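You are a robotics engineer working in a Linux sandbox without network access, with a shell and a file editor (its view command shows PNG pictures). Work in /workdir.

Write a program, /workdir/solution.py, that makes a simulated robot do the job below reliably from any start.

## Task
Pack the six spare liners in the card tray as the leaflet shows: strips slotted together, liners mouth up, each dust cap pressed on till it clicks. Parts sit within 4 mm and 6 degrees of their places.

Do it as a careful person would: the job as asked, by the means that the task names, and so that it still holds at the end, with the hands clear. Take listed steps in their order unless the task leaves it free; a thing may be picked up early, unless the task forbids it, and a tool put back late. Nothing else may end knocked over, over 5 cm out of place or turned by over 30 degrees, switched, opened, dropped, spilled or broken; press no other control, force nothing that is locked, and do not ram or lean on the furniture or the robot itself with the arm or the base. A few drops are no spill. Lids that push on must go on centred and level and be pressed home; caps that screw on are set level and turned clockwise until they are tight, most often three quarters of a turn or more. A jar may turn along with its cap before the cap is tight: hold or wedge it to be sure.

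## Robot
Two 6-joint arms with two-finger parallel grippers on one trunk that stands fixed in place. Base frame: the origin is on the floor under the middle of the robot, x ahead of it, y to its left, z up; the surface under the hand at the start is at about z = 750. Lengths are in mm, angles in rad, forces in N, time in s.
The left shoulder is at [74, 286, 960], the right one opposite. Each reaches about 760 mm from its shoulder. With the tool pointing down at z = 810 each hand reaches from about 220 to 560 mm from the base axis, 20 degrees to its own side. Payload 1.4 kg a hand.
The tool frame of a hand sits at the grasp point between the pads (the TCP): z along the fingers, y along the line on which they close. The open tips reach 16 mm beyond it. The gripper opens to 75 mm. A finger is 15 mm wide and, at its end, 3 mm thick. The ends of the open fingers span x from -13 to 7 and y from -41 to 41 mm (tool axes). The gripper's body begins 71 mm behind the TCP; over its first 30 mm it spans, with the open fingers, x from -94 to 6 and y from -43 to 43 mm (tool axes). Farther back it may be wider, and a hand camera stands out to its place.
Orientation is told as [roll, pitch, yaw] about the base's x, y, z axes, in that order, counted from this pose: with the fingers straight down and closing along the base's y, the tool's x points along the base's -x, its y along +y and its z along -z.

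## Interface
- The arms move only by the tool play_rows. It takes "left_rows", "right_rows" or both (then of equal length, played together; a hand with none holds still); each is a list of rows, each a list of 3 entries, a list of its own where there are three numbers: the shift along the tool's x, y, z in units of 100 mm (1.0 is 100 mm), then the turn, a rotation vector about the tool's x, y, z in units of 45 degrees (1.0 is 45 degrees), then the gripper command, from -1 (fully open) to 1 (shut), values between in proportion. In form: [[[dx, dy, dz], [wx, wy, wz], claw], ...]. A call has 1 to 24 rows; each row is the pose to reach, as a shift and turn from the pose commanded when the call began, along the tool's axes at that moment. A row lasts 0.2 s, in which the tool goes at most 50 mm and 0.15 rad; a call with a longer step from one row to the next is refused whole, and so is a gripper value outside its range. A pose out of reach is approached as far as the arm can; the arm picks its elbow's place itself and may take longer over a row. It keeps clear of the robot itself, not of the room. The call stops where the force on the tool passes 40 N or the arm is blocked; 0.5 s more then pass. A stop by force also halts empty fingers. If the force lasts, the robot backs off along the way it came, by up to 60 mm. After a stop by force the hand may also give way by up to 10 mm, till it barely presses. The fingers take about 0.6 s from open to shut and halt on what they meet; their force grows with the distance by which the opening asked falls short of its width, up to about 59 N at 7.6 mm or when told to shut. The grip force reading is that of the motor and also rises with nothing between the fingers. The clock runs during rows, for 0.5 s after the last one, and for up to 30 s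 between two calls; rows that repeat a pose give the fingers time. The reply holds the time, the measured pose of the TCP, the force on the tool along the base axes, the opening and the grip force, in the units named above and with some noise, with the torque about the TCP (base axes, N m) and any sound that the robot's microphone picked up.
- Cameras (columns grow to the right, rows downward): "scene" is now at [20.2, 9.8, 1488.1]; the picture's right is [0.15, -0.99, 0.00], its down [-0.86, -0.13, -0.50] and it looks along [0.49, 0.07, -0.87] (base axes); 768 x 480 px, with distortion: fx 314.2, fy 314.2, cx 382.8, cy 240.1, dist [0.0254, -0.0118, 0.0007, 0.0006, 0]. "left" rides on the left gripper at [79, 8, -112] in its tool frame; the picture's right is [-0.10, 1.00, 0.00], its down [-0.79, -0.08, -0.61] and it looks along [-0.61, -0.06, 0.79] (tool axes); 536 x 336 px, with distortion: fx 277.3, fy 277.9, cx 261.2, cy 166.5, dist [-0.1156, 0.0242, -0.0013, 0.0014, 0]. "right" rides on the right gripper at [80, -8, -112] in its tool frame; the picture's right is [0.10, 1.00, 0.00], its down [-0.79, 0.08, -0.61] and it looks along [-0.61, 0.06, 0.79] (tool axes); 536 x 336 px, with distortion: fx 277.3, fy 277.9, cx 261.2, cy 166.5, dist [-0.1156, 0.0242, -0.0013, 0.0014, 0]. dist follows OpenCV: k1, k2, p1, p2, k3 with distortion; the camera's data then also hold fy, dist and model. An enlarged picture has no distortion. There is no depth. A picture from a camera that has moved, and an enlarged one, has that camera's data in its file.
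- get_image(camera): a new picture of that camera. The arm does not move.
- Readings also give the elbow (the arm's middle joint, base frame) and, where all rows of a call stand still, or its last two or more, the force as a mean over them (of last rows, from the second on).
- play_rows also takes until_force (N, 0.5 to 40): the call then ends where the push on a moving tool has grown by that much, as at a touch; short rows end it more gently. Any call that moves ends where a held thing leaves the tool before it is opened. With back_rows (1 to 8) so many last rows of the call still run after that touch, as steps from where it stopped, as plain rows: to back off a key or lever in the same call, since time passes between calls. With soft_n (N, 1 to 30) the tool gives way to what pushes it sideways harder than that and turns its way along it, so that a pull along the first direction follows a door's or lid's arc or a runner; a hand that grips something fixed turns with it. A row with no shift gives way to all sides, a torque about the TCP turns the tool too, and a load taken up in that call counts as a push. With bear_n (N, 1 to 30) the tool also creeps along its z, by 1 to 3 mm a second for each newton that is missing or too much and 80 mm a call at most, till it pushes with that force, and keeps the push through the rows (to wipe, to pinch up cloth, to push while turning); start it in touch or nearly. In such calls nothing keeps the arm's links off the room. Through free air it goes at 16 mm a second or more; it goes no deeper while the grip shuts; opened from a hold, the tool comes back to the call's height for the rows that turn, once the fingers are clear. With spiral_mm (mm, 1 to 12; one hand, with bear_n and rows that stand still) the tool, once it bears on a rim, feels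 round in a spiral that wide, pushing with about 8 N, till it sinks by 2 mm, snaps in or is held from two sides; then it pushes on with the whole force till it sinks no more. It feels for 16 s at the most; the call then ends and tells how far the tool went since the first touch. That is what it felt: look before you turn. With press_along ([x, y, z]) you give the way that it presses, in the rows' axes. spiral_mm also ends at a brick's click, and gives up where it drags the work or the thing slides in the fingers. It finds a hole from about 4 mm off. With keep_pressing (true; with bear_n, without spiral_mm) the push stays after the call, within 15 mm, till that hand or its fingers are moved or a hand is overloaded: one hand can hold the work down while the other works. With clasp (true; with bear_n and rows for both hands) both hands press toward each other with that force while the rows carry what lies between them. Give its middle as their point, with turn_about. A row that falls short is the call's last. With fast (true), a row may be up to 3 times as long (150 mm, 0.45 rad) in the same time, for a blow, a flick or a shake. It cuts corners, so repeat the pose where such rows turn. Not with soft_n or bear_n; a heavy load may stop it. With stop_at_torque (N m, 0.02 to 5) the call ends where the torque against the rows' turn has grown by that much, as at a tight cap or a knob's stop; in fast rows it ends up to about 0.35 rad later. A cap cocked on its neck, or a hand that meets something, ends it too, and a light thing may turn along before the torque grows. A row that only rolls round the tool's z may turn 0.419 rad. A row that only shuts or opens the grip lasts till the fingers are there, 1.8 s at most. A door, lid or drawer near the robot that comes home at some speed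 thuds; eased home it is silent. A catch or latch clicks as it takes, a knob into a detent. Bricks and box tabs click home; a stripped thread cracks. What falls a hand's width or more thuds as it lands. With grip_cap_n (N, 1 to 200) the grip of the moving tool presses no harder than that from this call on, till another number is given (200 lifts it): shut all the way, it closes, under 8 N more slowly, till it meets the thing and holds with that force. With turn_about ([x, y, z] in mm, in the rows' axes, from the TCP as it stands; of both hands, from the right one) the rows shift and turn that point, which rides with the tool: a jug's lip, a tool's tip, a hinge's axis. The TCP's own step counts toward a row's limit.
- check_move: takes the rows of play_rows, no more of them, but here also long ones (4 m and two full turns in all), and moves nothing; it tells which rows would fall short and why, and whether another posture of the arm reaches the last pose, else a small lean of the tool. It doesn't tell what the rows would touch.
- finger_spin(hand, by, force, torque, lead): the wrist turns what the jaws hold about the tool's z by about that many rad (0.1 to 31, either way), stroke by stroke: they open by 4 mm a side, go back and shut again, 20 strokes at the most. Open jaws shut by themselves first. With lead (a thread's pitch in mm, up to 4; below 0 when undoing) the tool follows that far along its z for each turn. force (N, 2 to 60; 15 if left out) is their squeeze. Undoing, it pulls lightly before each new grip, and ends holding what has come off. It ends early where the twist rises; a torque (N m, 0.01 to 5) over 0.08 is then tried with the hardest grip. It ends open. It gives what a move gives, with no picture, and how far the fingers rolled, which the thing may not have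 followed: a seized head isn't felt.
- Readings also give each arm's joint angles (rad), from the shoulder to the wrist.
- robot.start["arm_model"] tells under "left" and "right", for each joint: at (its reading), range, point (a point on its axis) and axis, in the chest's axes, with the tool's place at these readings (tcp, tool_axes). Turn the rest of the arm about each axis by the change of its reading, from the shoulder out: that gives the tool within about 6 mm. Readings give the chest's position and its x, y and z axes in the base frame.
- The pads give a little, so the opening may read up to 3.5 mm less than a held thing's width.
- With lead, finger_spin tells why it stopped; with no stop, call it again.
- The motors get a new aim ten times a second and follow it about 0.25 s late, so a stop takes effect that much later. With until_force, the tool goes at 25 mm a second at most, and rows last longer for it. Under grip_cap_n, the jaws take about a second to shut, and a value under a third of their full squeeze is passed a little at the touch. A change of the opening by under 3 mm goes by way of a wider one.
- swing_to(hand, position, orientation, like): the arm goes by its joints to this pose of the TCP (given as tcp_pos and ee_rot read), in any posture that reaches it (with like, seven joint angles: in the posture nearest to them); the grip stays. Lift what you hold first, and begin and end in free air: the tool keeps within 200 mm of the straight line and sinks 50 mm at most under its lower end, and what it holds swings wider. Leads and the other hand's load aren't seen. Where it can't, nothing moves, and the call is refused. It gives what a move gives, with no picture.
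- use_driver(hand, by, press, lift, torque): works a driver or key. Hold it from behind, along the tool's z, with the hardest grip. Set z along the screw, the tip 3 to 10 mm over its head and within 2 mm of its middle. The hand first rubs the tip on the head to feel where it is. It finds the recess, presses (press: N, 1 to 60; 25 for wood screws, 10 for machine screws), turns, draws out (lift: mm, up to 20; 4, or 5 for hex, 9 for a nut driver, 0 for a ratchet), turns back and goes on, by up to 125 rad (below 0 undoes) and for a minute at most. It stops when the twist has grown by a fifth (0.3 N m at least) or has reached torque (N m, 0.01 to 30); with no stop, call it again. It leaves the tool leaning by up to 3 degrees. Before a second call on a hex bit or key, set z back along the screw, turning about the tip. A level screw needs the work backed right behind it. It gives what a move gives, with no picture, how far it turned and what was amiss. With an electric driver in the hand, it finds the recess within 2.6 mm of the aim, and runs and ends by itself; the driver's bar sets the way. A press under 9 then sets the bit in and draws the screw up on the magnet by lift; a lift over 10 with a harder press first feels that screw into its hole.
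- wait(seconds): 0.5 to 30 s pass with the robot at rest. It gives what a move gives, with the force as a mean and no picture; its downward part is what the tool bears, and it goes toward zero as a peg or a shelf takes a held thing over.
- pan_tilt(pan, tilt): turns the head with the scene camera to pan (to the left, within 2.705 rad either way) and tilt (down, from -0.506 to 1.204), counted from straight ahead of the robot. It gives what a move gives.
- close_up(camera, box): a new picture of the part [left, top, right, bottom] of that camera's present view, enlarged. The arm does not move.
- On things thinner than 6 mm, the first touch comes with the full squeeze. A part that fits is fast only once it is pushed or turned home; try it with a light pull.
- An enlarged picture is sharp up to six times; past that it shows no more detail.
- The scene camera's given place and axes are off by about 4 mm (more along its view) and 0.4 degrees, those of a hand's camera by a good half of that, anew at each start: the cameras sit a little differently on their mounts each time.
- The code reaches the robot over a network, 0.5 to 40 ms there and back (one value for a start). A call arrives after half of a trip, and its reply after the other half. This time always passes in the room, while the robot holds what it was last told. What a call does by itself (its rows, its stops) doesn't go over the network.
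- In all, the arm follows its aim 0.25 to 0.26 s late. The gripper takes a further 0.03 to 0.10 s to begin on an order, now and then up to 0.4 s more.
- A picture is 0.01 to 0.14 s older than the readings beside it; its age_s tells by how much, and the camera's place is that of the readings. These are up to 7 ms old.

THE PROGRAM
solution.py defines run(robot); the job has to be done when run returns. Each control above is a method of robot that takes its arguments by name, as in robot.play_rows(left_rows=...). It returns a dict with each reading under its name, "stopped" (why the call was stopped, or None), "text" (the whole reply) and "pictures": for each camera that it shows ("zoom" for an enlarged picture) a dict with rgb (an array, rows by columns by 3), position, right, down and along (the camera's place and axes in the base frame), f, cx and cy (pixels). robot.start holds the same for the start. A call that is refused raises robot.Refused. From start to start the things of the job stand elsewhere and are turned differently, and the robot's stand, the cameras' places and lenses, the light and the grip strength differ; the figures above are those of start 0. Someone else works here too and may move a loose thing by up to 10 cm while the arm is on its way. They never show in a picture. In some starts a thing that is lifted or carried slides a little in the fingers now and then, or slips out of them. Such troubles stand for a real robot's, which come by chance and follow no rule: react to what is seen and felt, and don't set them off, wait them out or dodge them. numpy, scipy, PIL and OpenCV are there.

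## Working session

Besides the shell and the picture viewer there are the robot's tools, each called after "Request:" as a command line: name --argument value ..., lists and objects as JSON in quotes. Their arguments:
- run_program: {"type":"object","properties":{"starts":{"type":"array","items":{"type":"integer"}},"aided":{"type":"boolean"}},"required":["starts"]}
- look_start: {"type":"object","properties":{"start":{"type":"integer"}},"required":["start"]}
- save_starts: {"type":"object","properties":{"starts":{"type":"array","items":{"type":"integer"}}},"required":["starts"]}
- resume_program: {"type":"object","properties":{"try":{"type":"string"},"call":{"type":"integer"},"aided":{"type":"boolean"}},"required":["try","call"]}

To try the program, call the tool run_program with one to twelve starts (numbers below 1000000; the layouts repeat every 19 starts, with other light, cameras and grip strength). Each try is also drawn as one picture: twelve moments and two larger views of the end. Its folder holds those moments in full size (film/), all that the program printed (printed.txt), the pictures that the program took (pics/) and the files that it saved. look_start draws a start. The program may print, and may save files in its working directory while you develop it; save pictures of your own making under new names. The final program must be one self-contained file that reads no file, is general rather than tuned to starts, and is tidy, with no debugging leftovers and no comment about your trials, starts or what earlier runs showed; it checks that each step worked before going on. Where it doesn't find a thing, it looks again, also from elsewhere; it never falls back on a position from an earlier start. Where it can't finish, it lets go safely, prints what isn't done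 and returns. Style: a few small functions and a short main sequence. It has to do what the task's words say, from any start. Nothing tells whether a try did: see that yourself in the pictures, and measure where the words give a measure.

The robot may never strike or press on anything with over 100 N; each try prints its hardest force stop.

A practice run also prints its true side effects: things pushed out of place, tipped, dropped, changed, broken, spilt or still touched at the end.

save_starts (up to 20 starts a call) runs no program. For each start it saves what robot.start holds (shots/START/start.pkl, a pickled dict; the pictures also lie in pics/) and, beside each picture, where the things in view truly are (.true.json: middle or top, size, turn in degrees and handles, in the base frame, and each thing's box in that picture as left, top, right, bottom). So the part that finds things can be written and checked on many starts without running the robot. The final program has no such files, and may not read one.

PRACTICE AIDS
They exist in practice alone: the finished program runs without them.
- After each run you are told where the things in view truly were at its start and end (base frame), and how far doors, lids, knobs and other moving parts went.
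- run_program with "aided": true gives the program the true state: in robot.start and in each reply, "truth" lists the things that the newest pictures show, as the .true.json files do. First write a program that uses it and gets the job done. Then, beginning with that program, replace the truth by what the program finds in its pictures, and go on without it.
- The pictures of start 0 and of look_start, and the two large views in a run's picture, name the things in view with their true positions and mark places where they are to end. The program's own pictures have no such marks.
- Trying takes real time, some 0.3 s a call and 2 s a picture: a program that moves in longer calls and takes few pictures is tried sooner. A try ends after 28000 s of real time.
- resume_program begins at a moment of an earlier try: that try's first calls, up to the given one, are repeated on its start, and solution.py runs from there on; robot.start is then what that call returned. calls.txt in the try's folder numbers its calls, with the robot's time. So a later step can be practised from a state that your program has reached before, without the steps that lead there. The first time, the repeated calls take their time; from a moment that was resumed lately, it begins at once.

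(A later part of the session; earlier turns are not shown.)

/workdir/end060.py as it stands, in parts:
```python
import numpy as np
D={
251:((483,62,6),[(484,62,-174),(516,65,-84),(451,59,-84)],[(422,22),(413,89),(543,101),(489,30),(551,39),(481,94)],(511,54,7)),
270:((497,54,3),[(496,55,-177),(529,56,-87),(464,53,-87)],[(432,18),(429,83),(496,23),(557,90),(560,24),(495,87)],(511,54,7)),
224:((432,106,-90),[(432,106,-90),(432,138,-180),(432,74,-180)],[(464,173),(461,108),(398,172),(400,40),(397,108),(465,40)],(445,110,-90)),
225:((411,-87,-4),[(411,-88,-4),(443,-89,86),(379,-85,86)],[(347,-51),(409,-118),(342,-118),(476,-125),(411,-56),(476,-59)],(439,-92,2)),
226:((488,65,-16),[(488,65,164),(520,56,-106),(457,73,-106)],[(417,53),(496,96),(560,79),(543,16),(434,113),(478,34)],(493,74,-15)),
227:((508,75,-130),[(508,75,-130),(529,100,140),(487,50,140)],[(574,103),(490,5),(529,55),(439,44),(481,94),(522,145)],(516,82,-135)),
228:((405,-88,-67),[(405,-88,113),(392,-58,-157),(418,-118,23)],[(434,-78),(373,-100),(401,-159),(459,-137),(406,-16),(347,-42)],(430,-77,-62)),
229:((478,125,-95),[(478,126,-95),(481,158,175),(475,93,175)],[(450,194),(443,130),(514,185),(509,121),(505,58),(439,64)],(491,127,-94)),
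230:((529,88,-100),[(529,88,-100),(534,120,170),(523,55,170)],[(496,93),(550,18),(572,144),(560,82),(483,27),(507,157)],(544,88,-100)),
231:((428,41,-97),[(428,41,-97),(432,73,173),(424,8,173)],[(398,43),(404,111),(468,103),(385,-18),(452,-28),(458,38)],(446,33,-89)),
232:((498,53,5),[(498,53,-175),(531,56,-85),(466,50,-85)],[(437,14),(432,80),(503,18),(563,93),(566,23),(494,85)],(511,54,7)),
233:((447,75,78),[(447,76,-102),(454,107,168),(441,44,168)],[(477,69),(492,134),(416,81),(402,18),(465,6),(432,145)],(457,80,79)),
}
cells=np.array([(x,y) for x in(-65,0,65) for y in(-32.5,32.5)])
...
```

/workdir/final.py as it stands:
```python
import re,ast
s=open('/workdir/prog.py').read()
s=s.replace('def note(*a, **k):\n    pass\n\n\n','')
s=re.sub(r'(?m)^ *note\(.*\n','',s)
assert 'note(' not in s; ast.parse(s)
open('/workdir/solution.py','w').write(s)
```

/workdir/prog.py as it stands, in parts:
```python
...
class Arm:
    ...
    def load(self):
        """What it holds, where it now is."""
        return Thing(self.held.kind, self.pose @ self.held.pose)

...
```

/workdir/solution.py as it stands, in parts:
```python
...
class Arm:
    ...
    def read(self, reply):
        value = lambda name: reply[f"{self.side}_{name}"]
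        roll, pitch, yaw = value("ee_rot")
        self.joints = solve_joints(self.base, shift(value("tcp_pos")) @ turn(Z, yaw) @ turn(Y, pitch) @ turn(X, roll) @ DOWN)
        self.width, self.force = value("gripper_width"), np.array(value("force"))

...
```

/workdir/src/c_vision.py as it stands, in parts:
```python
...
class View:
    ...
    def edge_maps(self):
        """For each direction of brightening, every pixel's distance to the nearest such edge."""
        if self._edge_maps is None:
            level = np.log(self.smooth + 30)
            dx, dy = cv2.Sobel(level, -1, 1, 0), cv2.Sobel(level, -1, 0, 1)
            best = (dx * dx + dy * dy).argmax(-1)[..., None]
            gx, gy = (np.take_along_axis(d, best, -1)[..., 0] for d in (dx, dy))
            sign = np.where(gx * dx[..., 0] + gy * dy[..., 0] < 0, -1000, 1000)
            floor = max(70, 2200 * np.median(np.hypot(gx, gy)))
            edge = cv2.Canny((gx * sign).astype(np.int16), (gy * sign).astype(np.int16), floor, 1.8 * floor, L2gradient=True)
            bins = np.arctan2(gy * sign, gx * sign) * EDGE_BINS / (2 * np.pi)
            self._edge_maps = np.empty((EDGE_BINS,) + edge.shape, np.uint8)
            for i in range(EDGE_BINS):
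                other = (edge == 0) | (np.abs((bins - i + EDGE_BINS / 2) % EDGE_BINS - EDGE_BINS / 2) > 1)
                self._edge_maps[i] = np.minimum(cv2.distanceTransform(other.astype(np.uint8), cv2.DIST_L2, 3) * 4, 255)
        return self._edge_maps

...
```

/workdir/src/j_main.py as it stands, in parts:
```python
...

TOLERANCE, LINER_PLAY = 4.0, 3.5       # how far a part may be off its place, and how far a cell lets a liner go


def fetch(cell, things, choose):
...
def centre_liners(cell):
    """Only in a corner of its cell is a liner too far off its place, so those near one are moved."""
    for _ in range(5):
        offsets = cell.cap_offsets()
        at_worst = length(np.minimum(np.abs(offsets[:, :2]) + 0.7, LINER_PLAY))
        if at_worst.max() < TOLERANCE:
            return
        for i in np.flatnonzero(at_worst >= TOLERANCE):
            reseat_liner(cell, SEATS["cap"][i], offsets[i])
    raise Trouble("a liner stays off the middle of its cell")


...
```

```bash
cd /workdir && python3 - <<'EOF'
import re
p='src/j_main.py'; s=open(p).read()
s=s.replace("""TOLERANCE, LINER_PLAY = 4.0, 3.5       # how far a part may be off its place, and how far a cell lets a liner go
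""","""TOLERANCE, LINER_PLAY = 4.0, 3.5       # how far a part may be off its place, and how far a cell lets a liner go
OFFSET_DOUBT = 1.0                     # how far the head may misjudge a cap's place in the tray
""")
assert "+ 0.7, LINER_PLAY" in s
s=s.replace("+ 0.7, LINER_PLAY","+ OFFSET_DOUBT, LINER_PLAY"); open(p,'w').write(s)
p='src/c_vision.py'; s=open(p).read()
a="np.minimum(cv2.distanceTransform(other.astype(np.uint8), cv2.DIST_L2, 3) * 4, 255)"
assert a in s
s=s.replace(a,"4 * np.minimum(cv2.distanceTransform(other.astype(np.uint8), cv2.DIST_L2, 3), 255 / 4)"); open(p,'w').write(s)
EOF
python3 final.py && cp -r src bak/src_061 && cp solution.py bak/solution_061.py; diff bak/solution_060.py solution.py; python3 -c "import solution; print('imports', solution.OFFSET_DOUBT)"; grep -n "note(\|open(\|truth\|pickle" solution.py | head
```

```text
Traceback (most recent call last):
  File "<string>", line 1, in <module>
    import solution; print('imports', solution.OFFSET_DOUBT)
                                      ^^^^^^^^^^^^^^^^^^^^^
AttributeError: module 'solution' has no attribute 'OFFSET_DOUBT'
```

```bash
cd /workdir && cat build.py; head -20 final.py; python3 build.py && python3 final.py; cp solution.py bak/solution_061.py; diff bak/solution_060.py solution.py; python3 -c "import solution; print('imports', solution.OFFSET_DOUBT)"; grep -n "note(\|open(\|truth\|pickle" solution.py | head
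```

```text
import glob
s=''.join(open(f).read() for f in sorted(glob.glob('/workdir/src/*.py')))
open('/workdir/prog.py','w').write(s)
import re,ast
s=open('/workdir/prog.py').read()
s=s.replace('def note(*a, **k):\n    pass\n\n\n','')
s=re.sub(r'(?m)^ *note\(.*\n','',s)
assert 'note(' not in s; ast.parse(s)
open('/workdir/solution.py','w').write(s)
440c440
<                 self._edge_maps[i] = np.minimum(cv2.distanceTransform(other.astype(np.uint8), cv2.DIST_L2, 3) * 4, 255)
---
>                 self._edge_maps[i] = 4 * np.minimum(cv2.distanceTransform(other.astype(np.uint8), cv2.DIST_L2, 3), 255 / 4)
1997a1998
> OFFSET_DOUBT = 1.0                     # how far the head may misjudge a cap's place in the tray
2095c2096
<         at_worst = length(np.minimum(np.abs(offsets[:, :2]) + 0.7, LINER_PLAY))
---
>         at_worst = length(np.minimum(np.abs(offsets[:, :2]) + OFFSET_DOUBT, LINER_PLAY))
imports 1.0
```

Request:
run_program --starts '[234,235,236,237,238,239,240,241,242,243,244,245]'

```text
start 234: the program ran to its end; ended at 1037 s after 512 calls; force stops 0; side effects: none; picture: runs/061_start234/film.png
truly, at the start (base frame, mm): brown card tray middle [412.0, 41.0, 777.0], turned -155.0 degrees; long card strip middle [560.0, -270.0, 789.0], turned -90.0 degrees; short card strip middle [470.0, -270.0, 789.0], turned -90.0 degrees; short card strip middle [515.0, -270.0, 789.0], turned -90.0 degrees; spare glass liner middle [306.0, 250.0, 812.0], turned -59.0 degrees; spare glass liner middle [434.0, 290.0, 818.0], turned -90.0 degrees; spare glass liner middle [338.0, 390.0, 812.0], turned 23.0 degrees; spare glass liner middle [526.0, 495.0, 812.0], turned 136.0 degrees; spare glass liner middle [693.0, 351.0, 812.0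], turned -3.0 degrees; spare glass liner middle [599.0, 14.0, 812.0], turned -99.0 degrees; yellow dust cap middle [350.0, -266.0, 758.0], turned -135.0 degrees; yellow dust cap middle [324.0, -110.0, 758.0], turned 35.0 degrees; yellow dust cap middle [307.0, -361.0, 758.0], turned 98.0 degrees; yellow dust cap middle [342.0, -194.0, 758.0], turned 175.0 degrees; yellow dust cap middle [519.0, -149.0, 758.0], turned 1.0 degrees; yellow dust cap middle [702.0, -223.0, 758.0], turned 126.0 degrees
truly, at the end (base frame, mm): brown card tray middle [406.0, 29.0, 777.0], turned -156.0 degrees; long card strip middle [406.0, 29.0, 787.0], turned -156.0 degrees; short card strip middle [435.0, 42.0, 787.0], turned -66.0 degrees; short card strip middle [376.0, 16.0, 787.0], turned 114.0 degrees; spare glass liner middle [333.0, 34.0, 816.0], turned 12.0 degrees; spare glass liner middle [359.0, -28.0, 816.0], turned -171.0 degrees; spare glass liner middle [391.0, 58.0, 816.0], turned -42.0 degrees; spare glass liner middle [449.0, 84.0, 816.0], turned 57.0 degrees; spare glass liner middle [479.0, 24.0, 816.0], turned -25.0 degrees; spare glass liner middle [419.0, -1.0, 816.0], turned -93.0 degrees; yellow dust cap middle [449.0, 84.0, 877.0], turned -157.0 degrees; yellow dust cap middle [333.0, 34.0, 877.0], turned 44.0 degrees; yellow dust cap middle [479.0, 24.0, 877.0], turned -133.0 degrees; yellow dust cap middle [391.0, 58.0, 877.0], turned -161.0 degrees; yellow dust cap middle [419.0, -1.0, 877.0], turned -49.0 degrees; yellow dust cap middle [359.0, -28.0, 877.0], turned -121.0 degrees
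Setback: a cap is not where it was.
The tray is packed.

start 235: the program ran to its end; ended at 1308 s after 642 calls; force stops 0; side effects: none; picture: runs/061_start235/film.png
truly, at the start (base frame, mm): brown card tray middle [445.0, 60.0, 777.0], turned -90.0 degrees; long card strip middle [560.0, -220.0, 789.0], turned -90.0 degrees; short card strip middle [470.0, -220.0, 789.0], turned -90.0 degrees; short card strip middle [515.0, -220.0, 789.0], turned -90.0 degrees; spare glass liner middle [632.0, 429.0, 812.0], turned 47.0 degrees; spare glass liner middle [470.0, 532.0, 812.0], turned 118.0 degrees; spare glass liner middle [309.0, 179.0, 812.0], turned 14.0 degrees; spare glass liner middle [313.0, 297.0, 812.0], turned -128.0 degrees; spare glass liner middle [574.0, 104.0, 813.0], turned 89.0 degrees; spare glass liner middle [624.0, 149.0, 778.0], turned 42.0 degrees; yellow dust cap middle [414.0, -101.0, 758.0], turned -110.0 degrees; yellow dust cap middle [276.0, -204.0, 758.0], turned 154.0 degrees; yellow dust cap middle [362.0, -215.0, 758.0], turned -106.0 degrees; yellow dust cap middle [308.0, -93.0, 758.0], turned -92.0 degrees; yellow dust cap middle [305.0, 85.0, 758.0], turned -27.0 degrees; yellow dust cap middle [365.0, -364.0, 758.0], turned -110.0 degrees
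truly, at the end (base frame, mm): brown card tray middle [444.0, 64.0, 777.0], turned -91.0 degrees; long card strip middle [444.0, 65.0, 787.0], turned -91.0 degrees; short card strip middle [444.0, 97.0, 787.0], turned 180.0 degrees; short card strip middle [443.0, 32.0, 787.0], turned 179.0 degrees; spare glass liner middle [474.0, -1.0, 816.0], turned -14.0 degrees; spare glass liner middle [410.0, 0.0, 816.0], turned 12.0 degrees; spare glass liner middle [409.0, 66.0, 816.0], turned 74.0 degrees; spare glass liner middle [477.0, 130.0, 816.0], turned 128.0 degrees; spare glass liner middle [474.0, 64.0, 816.0], turned 102.0 degrees; spare glass liner middle [410.0, 129.0, 816.0], turned -123.0 degrees; yellow dust cap middle [474.0, 64.0, 877.0], turned -35.0 degrees; yellow dust cap middle [474.0, -1.0, 877.0], turned 94.0 degrees; yellow dust cap middle [410.0, 0.0, 877.0], turned 58.0 degrees; yellow dust cap middle [477.0, 130.0, 877.0], turned -108.0 degrees; yellow dust cap middle [410.0, 129.0, 877.0], turned 3.0 degrees; yellow dust cap middle [409.0, 66.0, 877.0], turned -140.0 degrees
The tray is packed.

start 236: the program ran to its end; ended at 1152 s after 574 calls; force stops 0; side effects: none; picture: runs/061_start236/film.png
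truly, at the start (base frame, mm): brown card tray middle [410.0, 13.0, 777.0], turned 90.0 degrees; long card strip middle [610.0, -220.0, 789.0], turned -90.0 degrees; short card strip middle [520.0, -220.0, 789.0], turned -90.0 degrees; short card strip middle [565.0, -220.0, 789.0], turned -90.0 degrees; spare glass liner middle [353.0, 362.0, 812.0], turned -102.0 degrees; spare glass liner middle [565.0, 89.0, 812.0], turned 97.0 degrees; spare glass liner middle [423.0, 167.0, 812.0], turned 7.0 degrees; spare glass liner middle [382.0, 273.0, 812.0], turned 32.0 degrees; spare glass liner middle [401.0, 508.0, 812.0], turned -144.0 degrees; yellow dust cap middle [433.0, -138.0, 758.0], turned 37.0 degrees; yellow dust cap middle [529.0, -103.0, 758.0], turned 48.0 degrees; yellow dust cap middle [435.0, -403.0, 758.0], turned -114.0 degrees; yellow dust cap middle [548.0, -13.0, 758.0], turned 38.0 degrees; yellow dust cap middle [712.0, -196.0, 758.0], turned 92.0 degrees; yellow dust cap middle [325.0, -200.0, 758.0], turned -7.0 degrees
truly, at the end (base frame, mm): brown card tray middle [403.0, 27.0, 777.0], turned 86.0 degrees; long card strip middle [402.0, 27.0, 787.0], turned -94.0 degrees; short card strip middle [405.0, 59.0, 787.0], turned 176.0 degrees; short card strip middle [401.0, -5.0, 787.0], turned 176.0 degrees; spare glass liner middle [373.0, 94.0, 816.0], turned 125.0 degrees; spare glass liner middle [428.0, -40.0, 816.0], turned 109.0 degrees; spare glass liner middle [367.0, -36.0, 816.0], turned -63.0 degrees; spare glass liner middle [370.0, 30.0, 816.0], turned -61.0 degrees; spare glass liner middle [439.0, 88.0, 816.0], turned 153.0 degrees; spare glass liner middle [436.0, 25.0, 816.0], turned 88.0 degrees; yellow dust cap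 middle [436.0, 25.0, 877.0], turned -40.0 degrees; yellow dust cap middle [428.0, -40.0, 877.0], turned -45.0 degrees; yellow dust cap middle [373.0, 94.0, 877.0], turned -89.0 degrees; yellow dust cap middle [370.0, 30.0, 877.0], turned 112.0 degrees; yellow dust cap middle [367.0, -36.0, 877.0], turned 134.0 degrees; yellow dust cap middle [439.0, 88.0, 877.0], turned 123.0 degrees
Setback: a pose is out of the right arm's reach.
The tray is packed.

start 237: the program ran to its end; ended at 1133 s after 552 calls; force stops 0; side effects: none; picture: runs/061_start237/film.png
truly, at the start (base frame, mm): brown card tray middle [371.0, 138.0, 777.0], turned 90.0 degrees; long card strip middle [510.0, -170.0, 789.0], turned -90.0 degrees; short card strip middle [420.0, -170.0, 789.0], turned -90.0 degrees; short card strip middle [465.0, -170.0, 789.0], turned -90.0 degrees; spare glass liner middle [365.0, 618.0, 812.0], turned -101.0 degrees; spare glass liner middle [264.0, 376.0, 812.0], turned 169.0 degrees; spare glass liner middle [246.0, 163.0, 812.0], turned 75.0 degrees; spare glass liner middle [641.0, 453.0, 812.0], turned -153.0 degrees; spare glass liner middle [466.0, 390.0, 818.0], turned -90.0 degrees; spare glass liner middle [466.0, 308.0, 818.0], turned -90.0 degrees; yellow dust cap middle [325.0, -156.0, 758.0], turned 19.0 degrees; yellow dust cap middle [467.0, -15.0, 758.0], turned -54.0 degrees; yellow dust cap middle [348.0, -38.0, 758.0], turned -167.0 degrees; yellow dust cap middle [534.0, 102.0, 758.0], turned -16.0 degrees; yellow dust cap middle [323.0, -278.0, 758.0], turned -67.0 degrees; yellow dust cap middle [557.0, 25.0, 758.0], turned -163.0 degrees
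truly, at the end (base frame, mm): brown card tray middle [368.0, 129.0, 777.0], turned 93.0 degrees; long card strip middle [368.0, 129.0, 787.0], turned -87.0 degrees; short card strip middle [366.0, 161.0, 787.0], turned -177.0 degrees; short card strip middle [369.0, 97.0, 787.0], turned -177.0 degrees; spare glass liner middle [394.0, 196.0, 816.0], turned 112.0 degrees; spare glass liner middle [333.0, 126.0, 816.0], turned 36.0 degrees; spare glass liner middle [331.0, 194.0, 816.0], turned 136.0 degrees; spare glass liner middle [403.0, 63.0, 816.0], turned 165.0 degrees; spare glass liner middle [398.0, 130.0, 816.0], turned 166.0 degrees; spare glass liner middle [339.0, 63.0, 816.0], turned 33.0 degrees; yellow dust cap middle [403.0, 63.0, 877.0], turned 142.0 degrees; yellow dust cap middle [331.0, 194.0, 877.0], turned -21.0 degrees; yellow dust cap middle [394.0, 196.0, 877.0], turned 107.0 degrees; yellow dust cap middle [398.0, 130.0, 877.0], turned -43.0 degrees; yellow dust cap middle [333.0, 126.0, 877.0], turned 70.0 degrees; yellow dust cap middle [339.0, 63.0, 877.0], turned 125.0 degrees
The tray is packed.

start 238: the program ran to its end; ended at 1572 s after 762 calls; force stops 0; side effects: none; picture: runs/061_start238/film.png
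truly, at the start (base frame, mm): brown card tray middle [383.0, 145.0, 777.0], turned -178.0 degrees; long card strip middle [560.0, -120.0, 789.0], turned -90.0 degrees; short card strip middle [470.0, -120.0, 789.0], turned -90.0 degrees; short card strip middle [515.0, -120.0, 789.0], turned -90.0 degrees; spare glass liner middle [386.0, 609.0, 812.0], turned -11.0 degrees; spare glass liner middle [289.0, 367.0, 812.0], turned 179.0 degrees; spare glass liner middle [432.0, 250.0, 809.0], turned 111.0 degrees; spare glass liner middle [585.0, 508.0, 813.0], turned -158.0 degrees; spare glass liner middle [322.0, 493.0, 812.0], turned 42.0 degrees; spare glass liner middle [550.0, 216.0, 779.0], turned -164.0 degrees; yellow dust cap middle [334.0, 277.0, 758.0], turned -95.0 degrees; yellow dust cap middle [372.0, -22.0, 758.0], turned 82.0 degrees; yellow dust cap middle [441.0, -4.0, 758.0], turned 150.0 degrees; yellow dust cap middle [529.0, 83.0, 758.0], turned 93.0 degrees; yellow dust cap middle [349.0, -163.0, 758.0], turned -143.0 degrees; yellow dust cap middle [343.0, -259.0, 758.0], turned -143.0 degrees
truly, at the end (base frame, mm): brown card tray middle [337.0, 148.0, 777.0], turned -165.0 degrees; long card strip middle [337.0, 148.0, 787.0], turned -165.0 degrees; short card strip middle [368.0, 156.0, 787.0], turned -75.0 degrees; short card strip middle [306.0, 140.0, 787.0], turned -75.0 degrees; spare glass liner middle [390.0, 194.0, 816.0], turned -75.0 degrees; spare glass liner middle [282.0, 102.0, 816.0], turned 56.0 degrees; spare glass liner middle [330.0, 180.0, 816.0], turned 153.0 degrees; spare glass liner middle [409.0, 133.0, 816.0], turned 172.0 degrees; spare glass liner middle [343.0, 115.0, 816.0], turned 25.0 degrees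; spare glass liner middle [267.0, 163.0, 816.0], turned -178.0 degrees; yellow dust cap middle [282.0, 102.0, 877.0], turned -96.0 degrees; yellow dust cap middle [390.0, 194.0, 877.0], turned 67.0 degrees; yellow dust cap middle [409.0, 133.0, 877.0], turned 165.0 degrees; yellow dust cap middle [330.0, 180.0, 877.0], turned 48.0 degrees; yellow dust cap middle [267.0, 163.0, 877.0], turned -22.0 degrees; yellow dust cap middle [343.0, 115.0, 877.0], turned -173.0 degrees
Setback: the long strip does not find its grooves.
Setback: the left arm fell short of its aim.
The tray is packed.

start 239: the program ran to its end; ended at 1344 s after 638 calls; force stops 0; side effects: none; picture: runs/061_start239/film.png
truly, at the start (base frame, mm): brown card tray middle [477.0, 127.0, 777.0], turned -2.0 degrees; long card strip middle [560.0, -170.0, 789.0], turned -90.0 degrees; short card strip middle [470.0, -170.0, 789.0], turned -90.0 degrees; short card strip middle [515.0, -170.0, 789.0], turned -90.0 degrees; spare glass liner middle [315.0, 305.0, 812.0], turned -115.0 degrees; spare glass liner middle [434.0, 390.0, 818.0], turned -90.0 degrees; spare glass liner middle [514.0, 590.0, 812.0], turned 98.0 degrees; spare glass liner middle [609.0, 526.0, 812.0], turned 120.0 degrees; spare glass liner middle [309.0, 192.0, 812.0], turned 130.0 degrees; spare glass liner middle [638.0, 325.0, 799.0], turned 91.0 degrees; yellow dust cap middle [490.0, -20.0, 758.0], turned 171.0 degrees; yellow dust cap middle [322.0, -256.0, 758.0], turned -133.0 degrees; yellow dust cap middle [310.0, 84.0, 758.0], turned 31.0 degrees; yellow dust cap middle [289.0, -103.0, 758.0], turned -101.0 degrees; yellow dust cap middle [424.0, -33.0, 758.0], turned -126.0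 degrees; yellow dust cap middle [653.0, -194.0, 758.0], turned 150.0 degrees
truly, at the end (base frame, mm): brown card tray middle [459.0, 134.0, 777.0], turned 0.0 degrees; long card strip middle [459.0, 134.0, 787.0], turned 180.0 degrees; short card strip middle [491.0, 133.0, 787.0], turned -90.0 degrees; short card strip middle [426.0, 134.0, 787.0], turned -90.0 degrees; spare glass liner middle [458.0, 104.0, 816.0], turned -100.0 degrees; spare glass liner middle [416.0, 411.0, 814.0], turned -101.0 degrees; spare glass liner middle [521.0, 169.0, 816.0], turned 23.0 degrees; spare glass liner middle [522.0, 104.0, 816.0], turned 54.0 degrees; spare glass liner middle [460.0, 167.0, 816.0], turned 160.0 degrees; spare glass liner middle [396.0, 102.0, 816.0], turned 45.0 degrees; yellow dust cap middle [490.0, -20.0, 758.0], turned 171.0 degrees; yellow dust cap middle [322.0, -256.0, 758.0], turned -133.0 degrees; yellow dust cap middle [310.0, 84.0, 758.0], turned 31.0 degrees; yellow dust cap middle [289.0, -103.0, 758.0], turned -101.0 degrees; yellow dust cap middle [424.0, -33.0, 758.0], turned -126.0 degrees; yellow dust cap middle [653.0, -194.0, 758.0], turned 150.0 degrees
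Setback: the fingers did not close on the tray.
Setback: a liner is not where it was.
Setback: no arm can carry the next liner.
Setback: no arm can carry the next liner.
Setback: no arm can carry the next liner.
Setback: no arm can carry the next liner.
Setback: no arm can carry the next liner.
Giving up: no arm can carry the next liner. Not done: 1 x liner, 6 x cap.

start 240: the program ran to its end; ended at 1445 s after 721 calls; force stops 0; side effects: none; picture: runs/061_start240/film.png
truly, at the start (base frame, mm): brown card tray middle [479.0, 26.0, 777.0], turned 82.0 degrees; long card strip middle [610.0, -270.0, 789.0], turned -90.0 degrees; short card strip middle [520.0, -270.0, 789.0], turned -90.0 degrees; short card strip middle [565.0, -270.0, 789.0], turned -90.0 degrees; spare glass liner middle [363.0, 362.0, 812.0], turned 133.0 degrees; spare glass liner middle [661.0, 121.0, 812.0], turned 179.0 degrees; spare glass liner middle [311.0, 91.0, 812.0], turned -89.0 degrees; spare glass liner middle [598.0, 472.0, 812.0], turned -88.0 degrees; spare glass liner middle [356.0, 197.0, 812.0], turned -174.0 degrees; spare glass liner middle [700.0, 255.0, 778.0], turned -89.0 degrees; yellow dust cap middle [549.0, -157.0, 758.0], turned 79.0 degrees; yellow dust cap middle [330.0, -209.0, 758.0], turned -163.0 degrees; yellow dust cap middle [440.0, -205.0, 758.0], turned -59.0 degrees; yellow dust cap middle [324.0, -41.0, 758.0], turned -35.0 degrees; yellow dust cap middle [464.0, -453.0, 758.0], turned -169.0 degrees; yellow dust cap middle [502.0, -386.0, 758.0], turned -42.0 degrees
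truly, at the end (base frame, mm): brown card tray middle [459.0, 22.0, 777.0], turned 75.0 degrees; long card strip middle [459.0, 22.0, 787.0], turned -105.0 degrees; short card strip middle [467.0, 53.0, 787.0], turned 165.0 degrees; short card strip middle [451.0, -9.0, 787.0], turned 165.0 degrees; spare glass liner middle [508.0, 77.0, 816.0], turned 107.0 degrees; spare glass liner middle [471.0, -47.0, 816.0], turned 136.0 degrees; spare glass liner middle [428.0, 30.0, 816.0], turned -29.0 degrees; spare glass liner middle [488.0, 14.0, 816.0], turned -75.0 degrees; spare glass liner middle [412.0, -29.0, 816.0], turned -140.0 degrees; spare glass liner middle [444.0, 92.0, 816.0], turned -155.0 degrees; yellow dust cap middle [471.0, -47.0, 877.0], turned 81.0 degrees; yellow dust cap middle [444.0, 92.0, 877.0], turned -58.0 degrees; yellow dust cap middle [488.0, 14.0, 877.0], turned -30.0 degrees; yellow dust cap middle [412.0, -29.0, 877.0], turned -140.0 degrees; yellow dust cap middle [508.0, 77.0, 877.0], turned -47.0 degrees; yellow dust cap middle [428.0, 30.0, 877.0], turned -42.0 degrees
Setback: the short strip does not find its grooves.
Setback: the liner has slipped.
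The tray is packed.

start 241: the program ran to its end; ended at 1312 s after 654 calls; force stops 0; side effects: none; picture: runs/061_start241/film.png
truly, at the start (base frame, mm): brown card tray middle [322.0, 21.0, 777.0], turned 174.0 degrees; long card strip middle [510.0, -220.0, 789.0], turned -90.0 degrees; short card strip middle [420.0, -220.0, 789.0], turned -90.0 degrees; short card strip middle [465.0, -220.0, 789.0], turned -90.0 degrees; spare glass liner middle [281.0, 164.0, 812.0], turned 36.0 degrees; spare glass liner middle [485.0, 542.0, 812.0], turned 121.0 degrees; spare glass liner middle [292.0, 312.0, 812.0], turned -175.0 degrees; spare glass liner middle [553.0, 312.0, 812.0], turned 104.0 degrees; spare glass liner middle [592.0, 438.0, 812.0], turned -161.0 degrees; spare glass liner middle [506.0, 115.0, 812.0], turned 149.0 degrees; yellow dust cap middle [267.0, -301.0, 758.0], turned 10.0 degrees; yellow dust cap middle [480.0, -78.0, 758.0], turned -170.0 degrees; yellow dust cap middle [386.0, -113.0, 758.0], turned 169.0 degrees; yellow dust cap middle [350.0, -415.0, 758.0], turned 166.0 degrees; yellow dust cap middle [343.0, -328.0, 758.0], turned -4.0 degrees; yellow dust cap middle [229.0, -209.0, 758.0], turned -165.0 degrees
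truly, at the end (base frame, mm): brown card tray middle [322.0, 18.0, 777.0], turned 179.0 degrees; long card strip middle [323.0, 18.0, 787.0], turned 179.0 degrees; short card strip middle [355.0, 18.0, 787.0], turned -91.0 degrees; short card strip middle [290.0, 18.0, 787.0], turned -91.0 degrees; spare glass liner middle [258.0, 51.0, 816.0], turned 21.0 degrees; spare glass liner middle [256.0, -14.0, 816.0], turned -89.0 degrees; spare glass liner middle [322.0, 51.0, 816.0], turned -146.0 degrees; spare glass liner middle [388.0, 50.0, 816.0], turned 132.0 degrees; spare glass liner middle [387.0, -15.0, 816.0], turned 128.0 degrees; spare glass liner middle [322.0, -14.0, 816.0], turned 148.0 degrees; yellow dust cap middle [322.0, -14.0, 877.0], turned 9.0 degrees; yellow dust cap middle [387.0, -15.0, 877.0], turned -172.0 degrees; yellow dust cap middle [258.0, 51.0, 877.0], turned 168.0 degrees; yellow dust cap middle [388.0, 50.0, 877.0], turned 150.0 degrees; yellow dust cap middle [322.0, 51.0, 877.0], turned 115.0 degrees; yellow dust cap middle [256.0, -14.0, 877.0], turned -106.0 degrees
Setback: the short strip does not go down to the floor.
The tray is packed.

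start 242: the program ran to its end; ended at 1371 s after 689 calls; force stops 0; side effects: none; picture: runs/061_start242/film.png
truly, at the start (base frame, mm): brown card tray middle [453.0, 74.0, 777.0], turned -174.0 degrees; long card strip middle [610.0, -120.0, 789.0], turned -90.0 degrees; short card strip middle [520.0, -120.0, 789.0], turned -90.0 degrees; short card strip middle [565.0, -120.0, 789.0], turned -90.0 degrees; spare glass liner middle [439.0, 212.0, 812.0], turned 9.0 degrees; spare glass liner middle [354.0, 314.0, 812.0], turned -36.0 degrees; spare glass liner middle [383.0, 441.0, 812.0], turned -91.0 degrees; spare glass liner middle [531.0, 219.0, 812.0], turned 121.0 degrees; spare glass liner middle [632.0, 543.0, 813.0], turned -137.0 degrees; yellow dust cap middle [613.0, 134.0, 758.0], turned -63.0 degrees; yellow dust cap middle [328.0, -90.0, 758.0], turned 137.0 degrees; yellow dust cap middle [545.0, -236.0, 758.0], turned 116.0 degrees; yellow dust cap middle [739.0, -128.0, 758.0], turned 147.0 degrees; yellow dust cap middle [370.0, -176.0, 758.0], turned 120.0 degrees; yellow dust cap middle [449.0, -225.0, 758.0], turned 125.0 degrees; small red jug middle [381.0, -789.0, 842.0], turned -70.0 degrees
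truly, at the end (base frame, mm): brown card tray middle [448.0, 77.0, 777.0], turned -178.0 degrees; long card strip middle [448.0, 78.0, 787.0], turned -178.0 degrees; short card strip middle [480.0, 78.0, 787.0], turned -88.0 degrees; short card strip middle [416.0, 76.0, 787.0], turned -88.0 degrees; spare glass liner middle [514.0, 46.0, 816.0], turned 13.0 degrees; spare glass liner middle [450.0, 46.0, 816.0], turned 61.0 degrees; spare glass liner middle [384.0, 107.0, 816.0], turned -110.0 degrees; spare glass liner middle [384.0, 45.0, 816.0], turned -88.0 degrees; spare glass liner middle [514.0, 110.0, 816.0], turned 152.0 degrees; spare glass liner middle [446.0, 111.0, 816.0], turned 44.0 degrees; yellow dust cap middle [384.0, 107.0, 877.0], turned -107.0 degrees; yellow dust cap middle [514.0, 110.0, 877.0], turned -118.0 degrees; yellow dust cap middle [446.0, 111.0, 877.0], turned 148.0 degrees; yellow dust cap middle [384.0, 45.0, 877.0], turned -139.0 degrees; yellow dust cap middle [514.0, 46.0, 877.0], turned -164.0 degrees; yellow dust cap middle [450.0, 46.0, 877.0], turned -128.0 degrees
Setback: the liner has slipped.
The tray is packed.

start 243: the program ran to its end; ended at 1276 s after 627 calls; force stops 0; side effects: none; picture: runs/061_start243/film.png
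truly, at the start (base frame, mm): brown card tray middle [445.0, 110.0, 777.0], turned -90.0 degrees; long card strip middle [560.0, -170.0, 789.0], turned -90.0 degrees; short card strip middle [470.0, -170.0, 789.0], turned -90.0 degrees; short card strip middle [515.0, -170.0, 789.0], turned -90.0 degrees; spare glass liner middle [441.0, 617.0, 812.0], turned 8.0 degrees; spare glass liner middle [608.0, 251.0, 812.0], turned 74.0 degrees; spare glass liner middle [301.0, 268.0, 779.0], turned 90.0 degrees; spare glass liner middle [677.0, 507.0, 812.0], turned 17.0 degrees; spare glass liner middle [320.0, 406.0, 812.0], turned -85.0 degrees; spare glass liner middle [698.0, 392.0, 812.0], turned -107.0 degrees; yellow dust cap middle [421.0, -64.0, 758.0], turned -119.0 degrees; yellow dust cap middle [319.0, -181.0, 758.0], turned 160.0 degrees; yellow dust cap middle [315.0, -30.0, 758.0], turned 71.0 degrees; yellow dust cap middle [357.0, -294.0, 758.0], turned -3.0 degrees; yellow dust cap middle [573.0, 19.0, 758.0], turned 57.0 degrees; yellow dust cap middle [271.0, 158.0, 758.0], turned 105.0 degrees
truly, at the end (base frame, mm): brown card tray middle [433.0, 110.0, 777.0], turned -90.0 degrees; long card strip middle [433.0, 110.0, 787.0], turned -90.0 degrees; short card strip middle [433.0, 143.0, 787.0], turned -180.0 degrees; short card strip middle [433.0, 78.0, 787.0], turned -180.0 degrees; spare glass liner middle [466.0, 175.0, 816.0], turned -7.0 degrees; spare glass liner middle [466.0, 111.0, 816.0], turned 30.0 degrees; spare glass liner middle [401.0, 177.0, 816.0], turned 39.0 degrees; spare glass liner middle [402.0, 46.0, 816.0], turned -43.0 degrees; spare glass liner middle [402.0, 109.0, 816.0], turned -101.0 degrees; spare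 glass liner middle [465.0, 45.0, 816.0], turned -166.0 degrees; yellow dust cap middle [466.0, 111.0, 877.0], turned -163.0 degrees; yellow dust cap middle [465.0, 45.0, 877.0], turned 100.0 degrees; yellow dust cap middle [401.0, 177.0, 877.0], turned 103.0 degrees; yellow dust cap middle [402.0, 109.0, 877.0], turned 73.0 degrees; yellow dust cap middle [402.0, 46.0, 877.0], turned 71.0 degrees; yellow dust cap middle [466.0, 175.0, 877.0], turned 18.0 degrees
The tray is packed.

start 244: the program ran to its end; ended at 1247 s after 612 calls; force stops 0; side effects: none; picture: runs/061_start244/film.png
truly, at the start (base frame, mm): brown card tray middle [439.0, -92.0, 777.0], turned 2.0 degrees; long card strip middle [560.0, -320.0, 789.0], turned -90.0 degrees; short card strip middle [470.0, -320.0, 789.0], turned -90.0 degrees; short card strip middle [515.0, -320.0, 789.0], turned -90.0 degrees; spare glass liner middle [603.0, 73.0, 812.0], turned -85.0 degrees; spare glass liner middle [454.0, 408.0, 812.0], turned 170.0 degrees; spare glass liner middle [304.0, 185.0, 812.0], turned -159.0 degrees; spare glass liner middle [621.0, 354.0, 812.0], turned -67.0 degrees; spare glass liner middle [317.0, 338.0, 812.0], turned -46.0 degrees; spare glass liner middle [455.0, 36.0, 812.0], turned -161.0 degrees; yellow dust cap middle [481.0, -463.0, 758.0], turned -143.0 degrees; yellow dust cap middle [331.0, -210.0, 758.0], turned -91.0 degrees; yellow dust cap middle [267.0, -177.0, 758.0], turned 53.0 degrees; yellow dust cap middle [305.0, 64.0, 758.0], turned -24.0 degrees; yellow dust cap middle [291.0, -69.0, 758.0], turned 17.0 degrees; yellow dust cap middle [347.0, -498.0, 758.0], turned -146.0 degrees
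truly, at the end (base frame, mm): brown card tray middle [428.0, -92.0, 777.0], turned 0.0 degrees; long card strip middle [428.0, -92.0, 787.0], turned 0.0 degrees; short card strip middle [460.0, -92.0, 787.0], turned 90.0 degrees; short card strip middle [396.0, -92.0, 787.0], turned 90.0 degrees; spare glass liner middle [495.0, -60.0, 816.0], turned -93.0 degrees; spare glass liner middle [426.0, -58.0, 816.0], turned 59.0 degrees; spare glass liner middle [363.0, -125.0, 816.0], turned 37.0 degrees; spare glass liner middle [494.0, -126.0, 816.0], turned -68.0 degrees; spare glass liner middle [364.0, -59.0, 816.0], turned -31.0 degrees; spare glass liner middle [427.0, -121.0, 816.0], turned 103.0 degrees; yellow dust cap middle [494.0, -126.0, 877.0], turned -9.0 degrees; yellow dust cap middle [494.0, -59.0, 877.0], turned -133.0 degrees; yellow dust cap middle [427.0, -121.0, 877.0], turned 53.0 degrees; yellow dust cap middle [364.0, -59.0, 877.0], turned 50.0 degrees; yellow dust cap middle [426.0, -58.0, 877.0], turned -91.0 degrees; yellow dust cap middle [363.0, -125.0, 877.0], turned -85.0 degrees
Setback: the right arm fell short of its aim.
The tray is packed.

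start 245: the program ran to its end; ended at 1539 s after 770 calls; force stops 0; side effects: none; picture: runs/061_start245/film.png
truly, at the start (base frame, mm): brown card tray middle [493.0, 74.0, 777.0], turned -15.0 degrees; long card strip middle [560.0, -220.0, 789.0], turned -90.0 degrees; short card strip middle [470.0, -220.0, 789.0], turned -90.0 degrees; short card strip middle [515.0, -220.0, 789.0], turned -90.0 degrees; spare glass liner middle [312.0, 150.0, 812.0], turned 129.0 degrees; spare glass liner middle [323.0, 328.0, 812.0], turned 49.0 degrees; spare glass liner middle [609.0, 487.0, 812.0], turned 29.0 degrees; spare glass liner middle [504.0, 564.0, 779.0], turned 178.0 degrees; spare glass liner middle [516.0, 258.0, 818.0], turned -90.0 degrees; yellow dust cap middle [348.0, -276.0, 758.0], turned 91.0 degrees; yellow dust cap middle [394.0, -58.0, 758.0], turned 177.0 degrees; yellow dust cap middle [282.0, 68.0, 758.0], turned -8.0 degrees; yellow dust cap middle [378.0, -376.0, 758.0], turned 152.0 degrees; yellow dust cap middle [635.0, -112.0, 758.0], turned 57.0 degrees; yellow dust cap middle [473.0, -77.0, 758.0], turned -35.0 degrees
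truly, at the end (base frame, mm): brown card tray middle [483.0, 74.0, 777.0], turned -15.0 degrees; long card strip middle [483.0, 74.0, 787.0], turned 165.0 degrees; short card strip middle [515.0, 66.0, 787.0], turned -105.0 degrees; short card strip middle [452.0, 82.0, 787.0], turned -105.0 degrees; spare glass liner middle [410.0, 61.0, 816.0], turned 144.0 degrees; spare glass liner middle [489.0, 106.0, 816.0], turned -84.0 degrees; spare glass liner middle [554.0, 88.0, 816.0], turned -60.0 degrees; spare glass liner middle [537.0, 25.0, 816.0], turned -78.0 degrees; spare glass liner middle [428.0, 123.0, 816.0], turned -92.0 degrees; spare glass liner middle [475.0, 43.0, 816.0], turned -74.0 degrees; yellow dust cap middle [428.0, 123.0, 877.0], turned 60.0 degrees; yellow dust cap middle [489.0, 106.0, 877.0], turned -139.0 degrees; yellow dust cap middle [554.0, 88.0, 877.0], turned 97.0 degrees; yellow dust cap middle [475.0, 43.0, 877.0], turned -133.0 degrees; yellow dust cap middle [410.0, 61.0, 877.0], turned 41.0 degrees; yellow dust cap middle [537.0, 25.0, 877.0], turned -64.0 degrees
The tray is packed.
```

```bash
cd /workdir && python3 - <<'EOF'
s=open('end060.py').read()
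head='''import numpy as np
D={
234:((406,29,-156),[(406,29,-156),(435,42,-66),(376,16,114)],[(333,34),(359,-28),(391,58),(449,84),(479,24),(419,-1)],(412,41,-155)),
235:((444,64,-91),[(444,65,-91),(444,97,180),(443,32,179)],[(474,-1),(410,0),(409,66),(477,130),(474,64),(410,129)],(445,60,-90)),
236:((403,27,86),[(402,27,-94),(405,59,176),(401,-5,176)],[(373,94),(428,-40),(367,-36),(370,30),(439,88),(436,25)],(410,13,90)),
237:((368,129,93),[(368,129,-87),(366,161,-177),(369,97,-177)],[(394,196),(333,126),(331,194),(403,63),(398,130),(339,63)],(371,138,90)),
238:((337,148,-165),[(337,148,-165),(368,156,-75),(306,140,-75)],[(390,194),(282,102),(330,180),(409,133),(343,115),(267,163)],(383,145,-178)),
240:((459,22,75),[(459,22,-105),(467,53,165),(451,-9,165)],[(508,77),(471,-47),(428,30),(488,14),(412,-29),(444,92)],(479,26,82)),
241:((322,18,179),[(323,18,179),(355,18,-91),(290,18,-91)],[(258,51),(256,-14),(322,51),(388,50),(387,-15),(322,-14)],(322,21,174)),
242:((448,77,-178),[(448,78,-178),(480,78,-88),(416,76,-88)],[(514,46),(450,46),(384,107),(384,45),(514,110),(446,111)],(453,74,-174)),
243:((433,110,-90),[(433,110,-90),(433,143,-180),(433,78,-180)],[(466,175),(466,111),(401,177),(402,46),(402,109),(465,45)],(445,110,-90)),
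244:((428,-92,0),[(428,-92,0),(460,-92,90),(396,-92,90)],[(495,-60),(426,-58),(363,-125),(494,-126),(364,-59),(427,-121)],(439,-92,2)),
245:((483,74,-15),[(483,74,165),(515,66,-105),(452,82,-105)],[(410,61),(489,106),(554,88),(537,25),(428,123),(475,43)],(493,74,-15)),
}
'''
open('end061.py','w').write(head+s[s.index('cells='):])
EOF
python3 end061.py; ls runs/061_start239/film; python3 - <<'EOF'
import glob,json,os
F=sorted(glob.glob(f'runs/061_start239/pics/*zoom.json'),key=lambda f:int(os.path.basename(f).split('_')[0]))[-75:]
print(' '.join(os.path.basename(f).split('_')[0]+('H' if json.load(open(f))['position'][2]>1400 else 'h') for f in F))
EOF
cat mont.py
```

```text
234 cells 6 liners [1.8 1.1 1.7 3.1 1.9 0.3] worst [ 3.1 -0.2] strips [0.2 0.5 0.2] tray moved 13 -1
235 cells 6 liners [1.1 0.1 2.4 1.1 2.2 2.6] worst [ 1.1 -2.4] strips [0.6 0.3 0.2] tray moved 4 -1
236 cells 6 liners [1.9 2.6 1.3 0.8 1.7 0.9] worst [-0.1  2.6] strips [0.7 0.4 0.7] tray moved 16 -4
237 cells 6 liners [2.8 2.6 2.  2.9 2.3 0.7] worst [-2.8  0.8] strips [0.2 0.5 0.6] tray moved 9 3
238 cells 6 liners [2.6 2.3 1.5 0.9 2.9 1.3] worst [2.7 0.9] strips [0.  0.6 0.6] tray moved 46 13
240 cells 6 liners [1.  3.4 0.6 2.4 3.6 1.3] worst [ 3.6 -0.3] strips [0.  0.6 0.6] tray moved 20 -7
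241 cells 6 liners [0.6 1.1 1.2 0.6 0.6 0.5] worst [ 1.1 -0.5] strips [0.5 0.6 0.6] tray moved 3 5
242 cells 6 liners [1.  1.5 2.1 2.5 3.  1.5] worst [-2.1  2.1] strips [0.8 0.6 0.5] tray moved 6 -4
243 cells 6 liners [0.6 0.9 1.8 1.7 2.  0.6] worst [1.2 1.5] strips [0.2 0.2 0.2] tray moved 12 0
244 cells 6 liners [2.1 2.5 0.5 1.8 1.1 3.6] worst [-1.   3.5] strips [0.  0.5 0.5] tray moved 11 -2
245 cells 6 liners [2.6 2.7 0.7 1.  1.2 0.4] worst [-2.7 -0.1] strips [0.2 0.5 0.4] tray moved 10 0
00_0s.png
01_48s.png
02_89s.png
03_152s.png
04_224s.png
05_320s.png
06_448s.png
07_624s.png
08_814s.png
09_1006s.png
10_1190s.png
11_1344s.png
516H 517H 520h 523h 530h 534h 540h 545H 546H 547H 548H 549H 550H 551H 552H 553H 554H 555H 556H 559h 562h 568h 572h 579h 583H 584H 585H 586H 587H 588H 589H 590H 591H 592H 593H 594H 597h 600h 607h 611h 617h 621H 622H 623H 624H 625H 626H 627H 628H 629H 630H 631H 632H 636h 639h 645h 649h 655h 659H 660H 661H 662H 663H 664H 665H 666H 667H 668H 669H 670H 673h 676h 682h 686h 693h
import sys, cv2, numpy as np
def mont(out, files, cols=2, scale=1.0):
    ims=[cv2.imread(f) if isinstance(f,str) else f for f in files]
    h=max(i.shape[0] for i in ims); w=max(i.shape[1] for i in ims)
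    rows=(len(ims)+cols-1)//cols
    m=np.zeros((rows*h,cols*w,3),np.uint8)
    for k,i in enumerate(ims): m[k//cols*h:k//cols*h+i.shape[0],k%cols*w:k%cols*w+i.shape[1]]=i
    if scale!=1: m=cv2.resize(m,None,fx=scale,fy=scale,interpolation=cv2.INTER_AREA if scale<1 else cv2.INTER_CUBIC)
    cv2.imwrite(out,m)
if __name__=='__main__': mont(sys.argv[1],sys.argv[4:],int(sys.argv[2]),float(sys.argv[3]))
```

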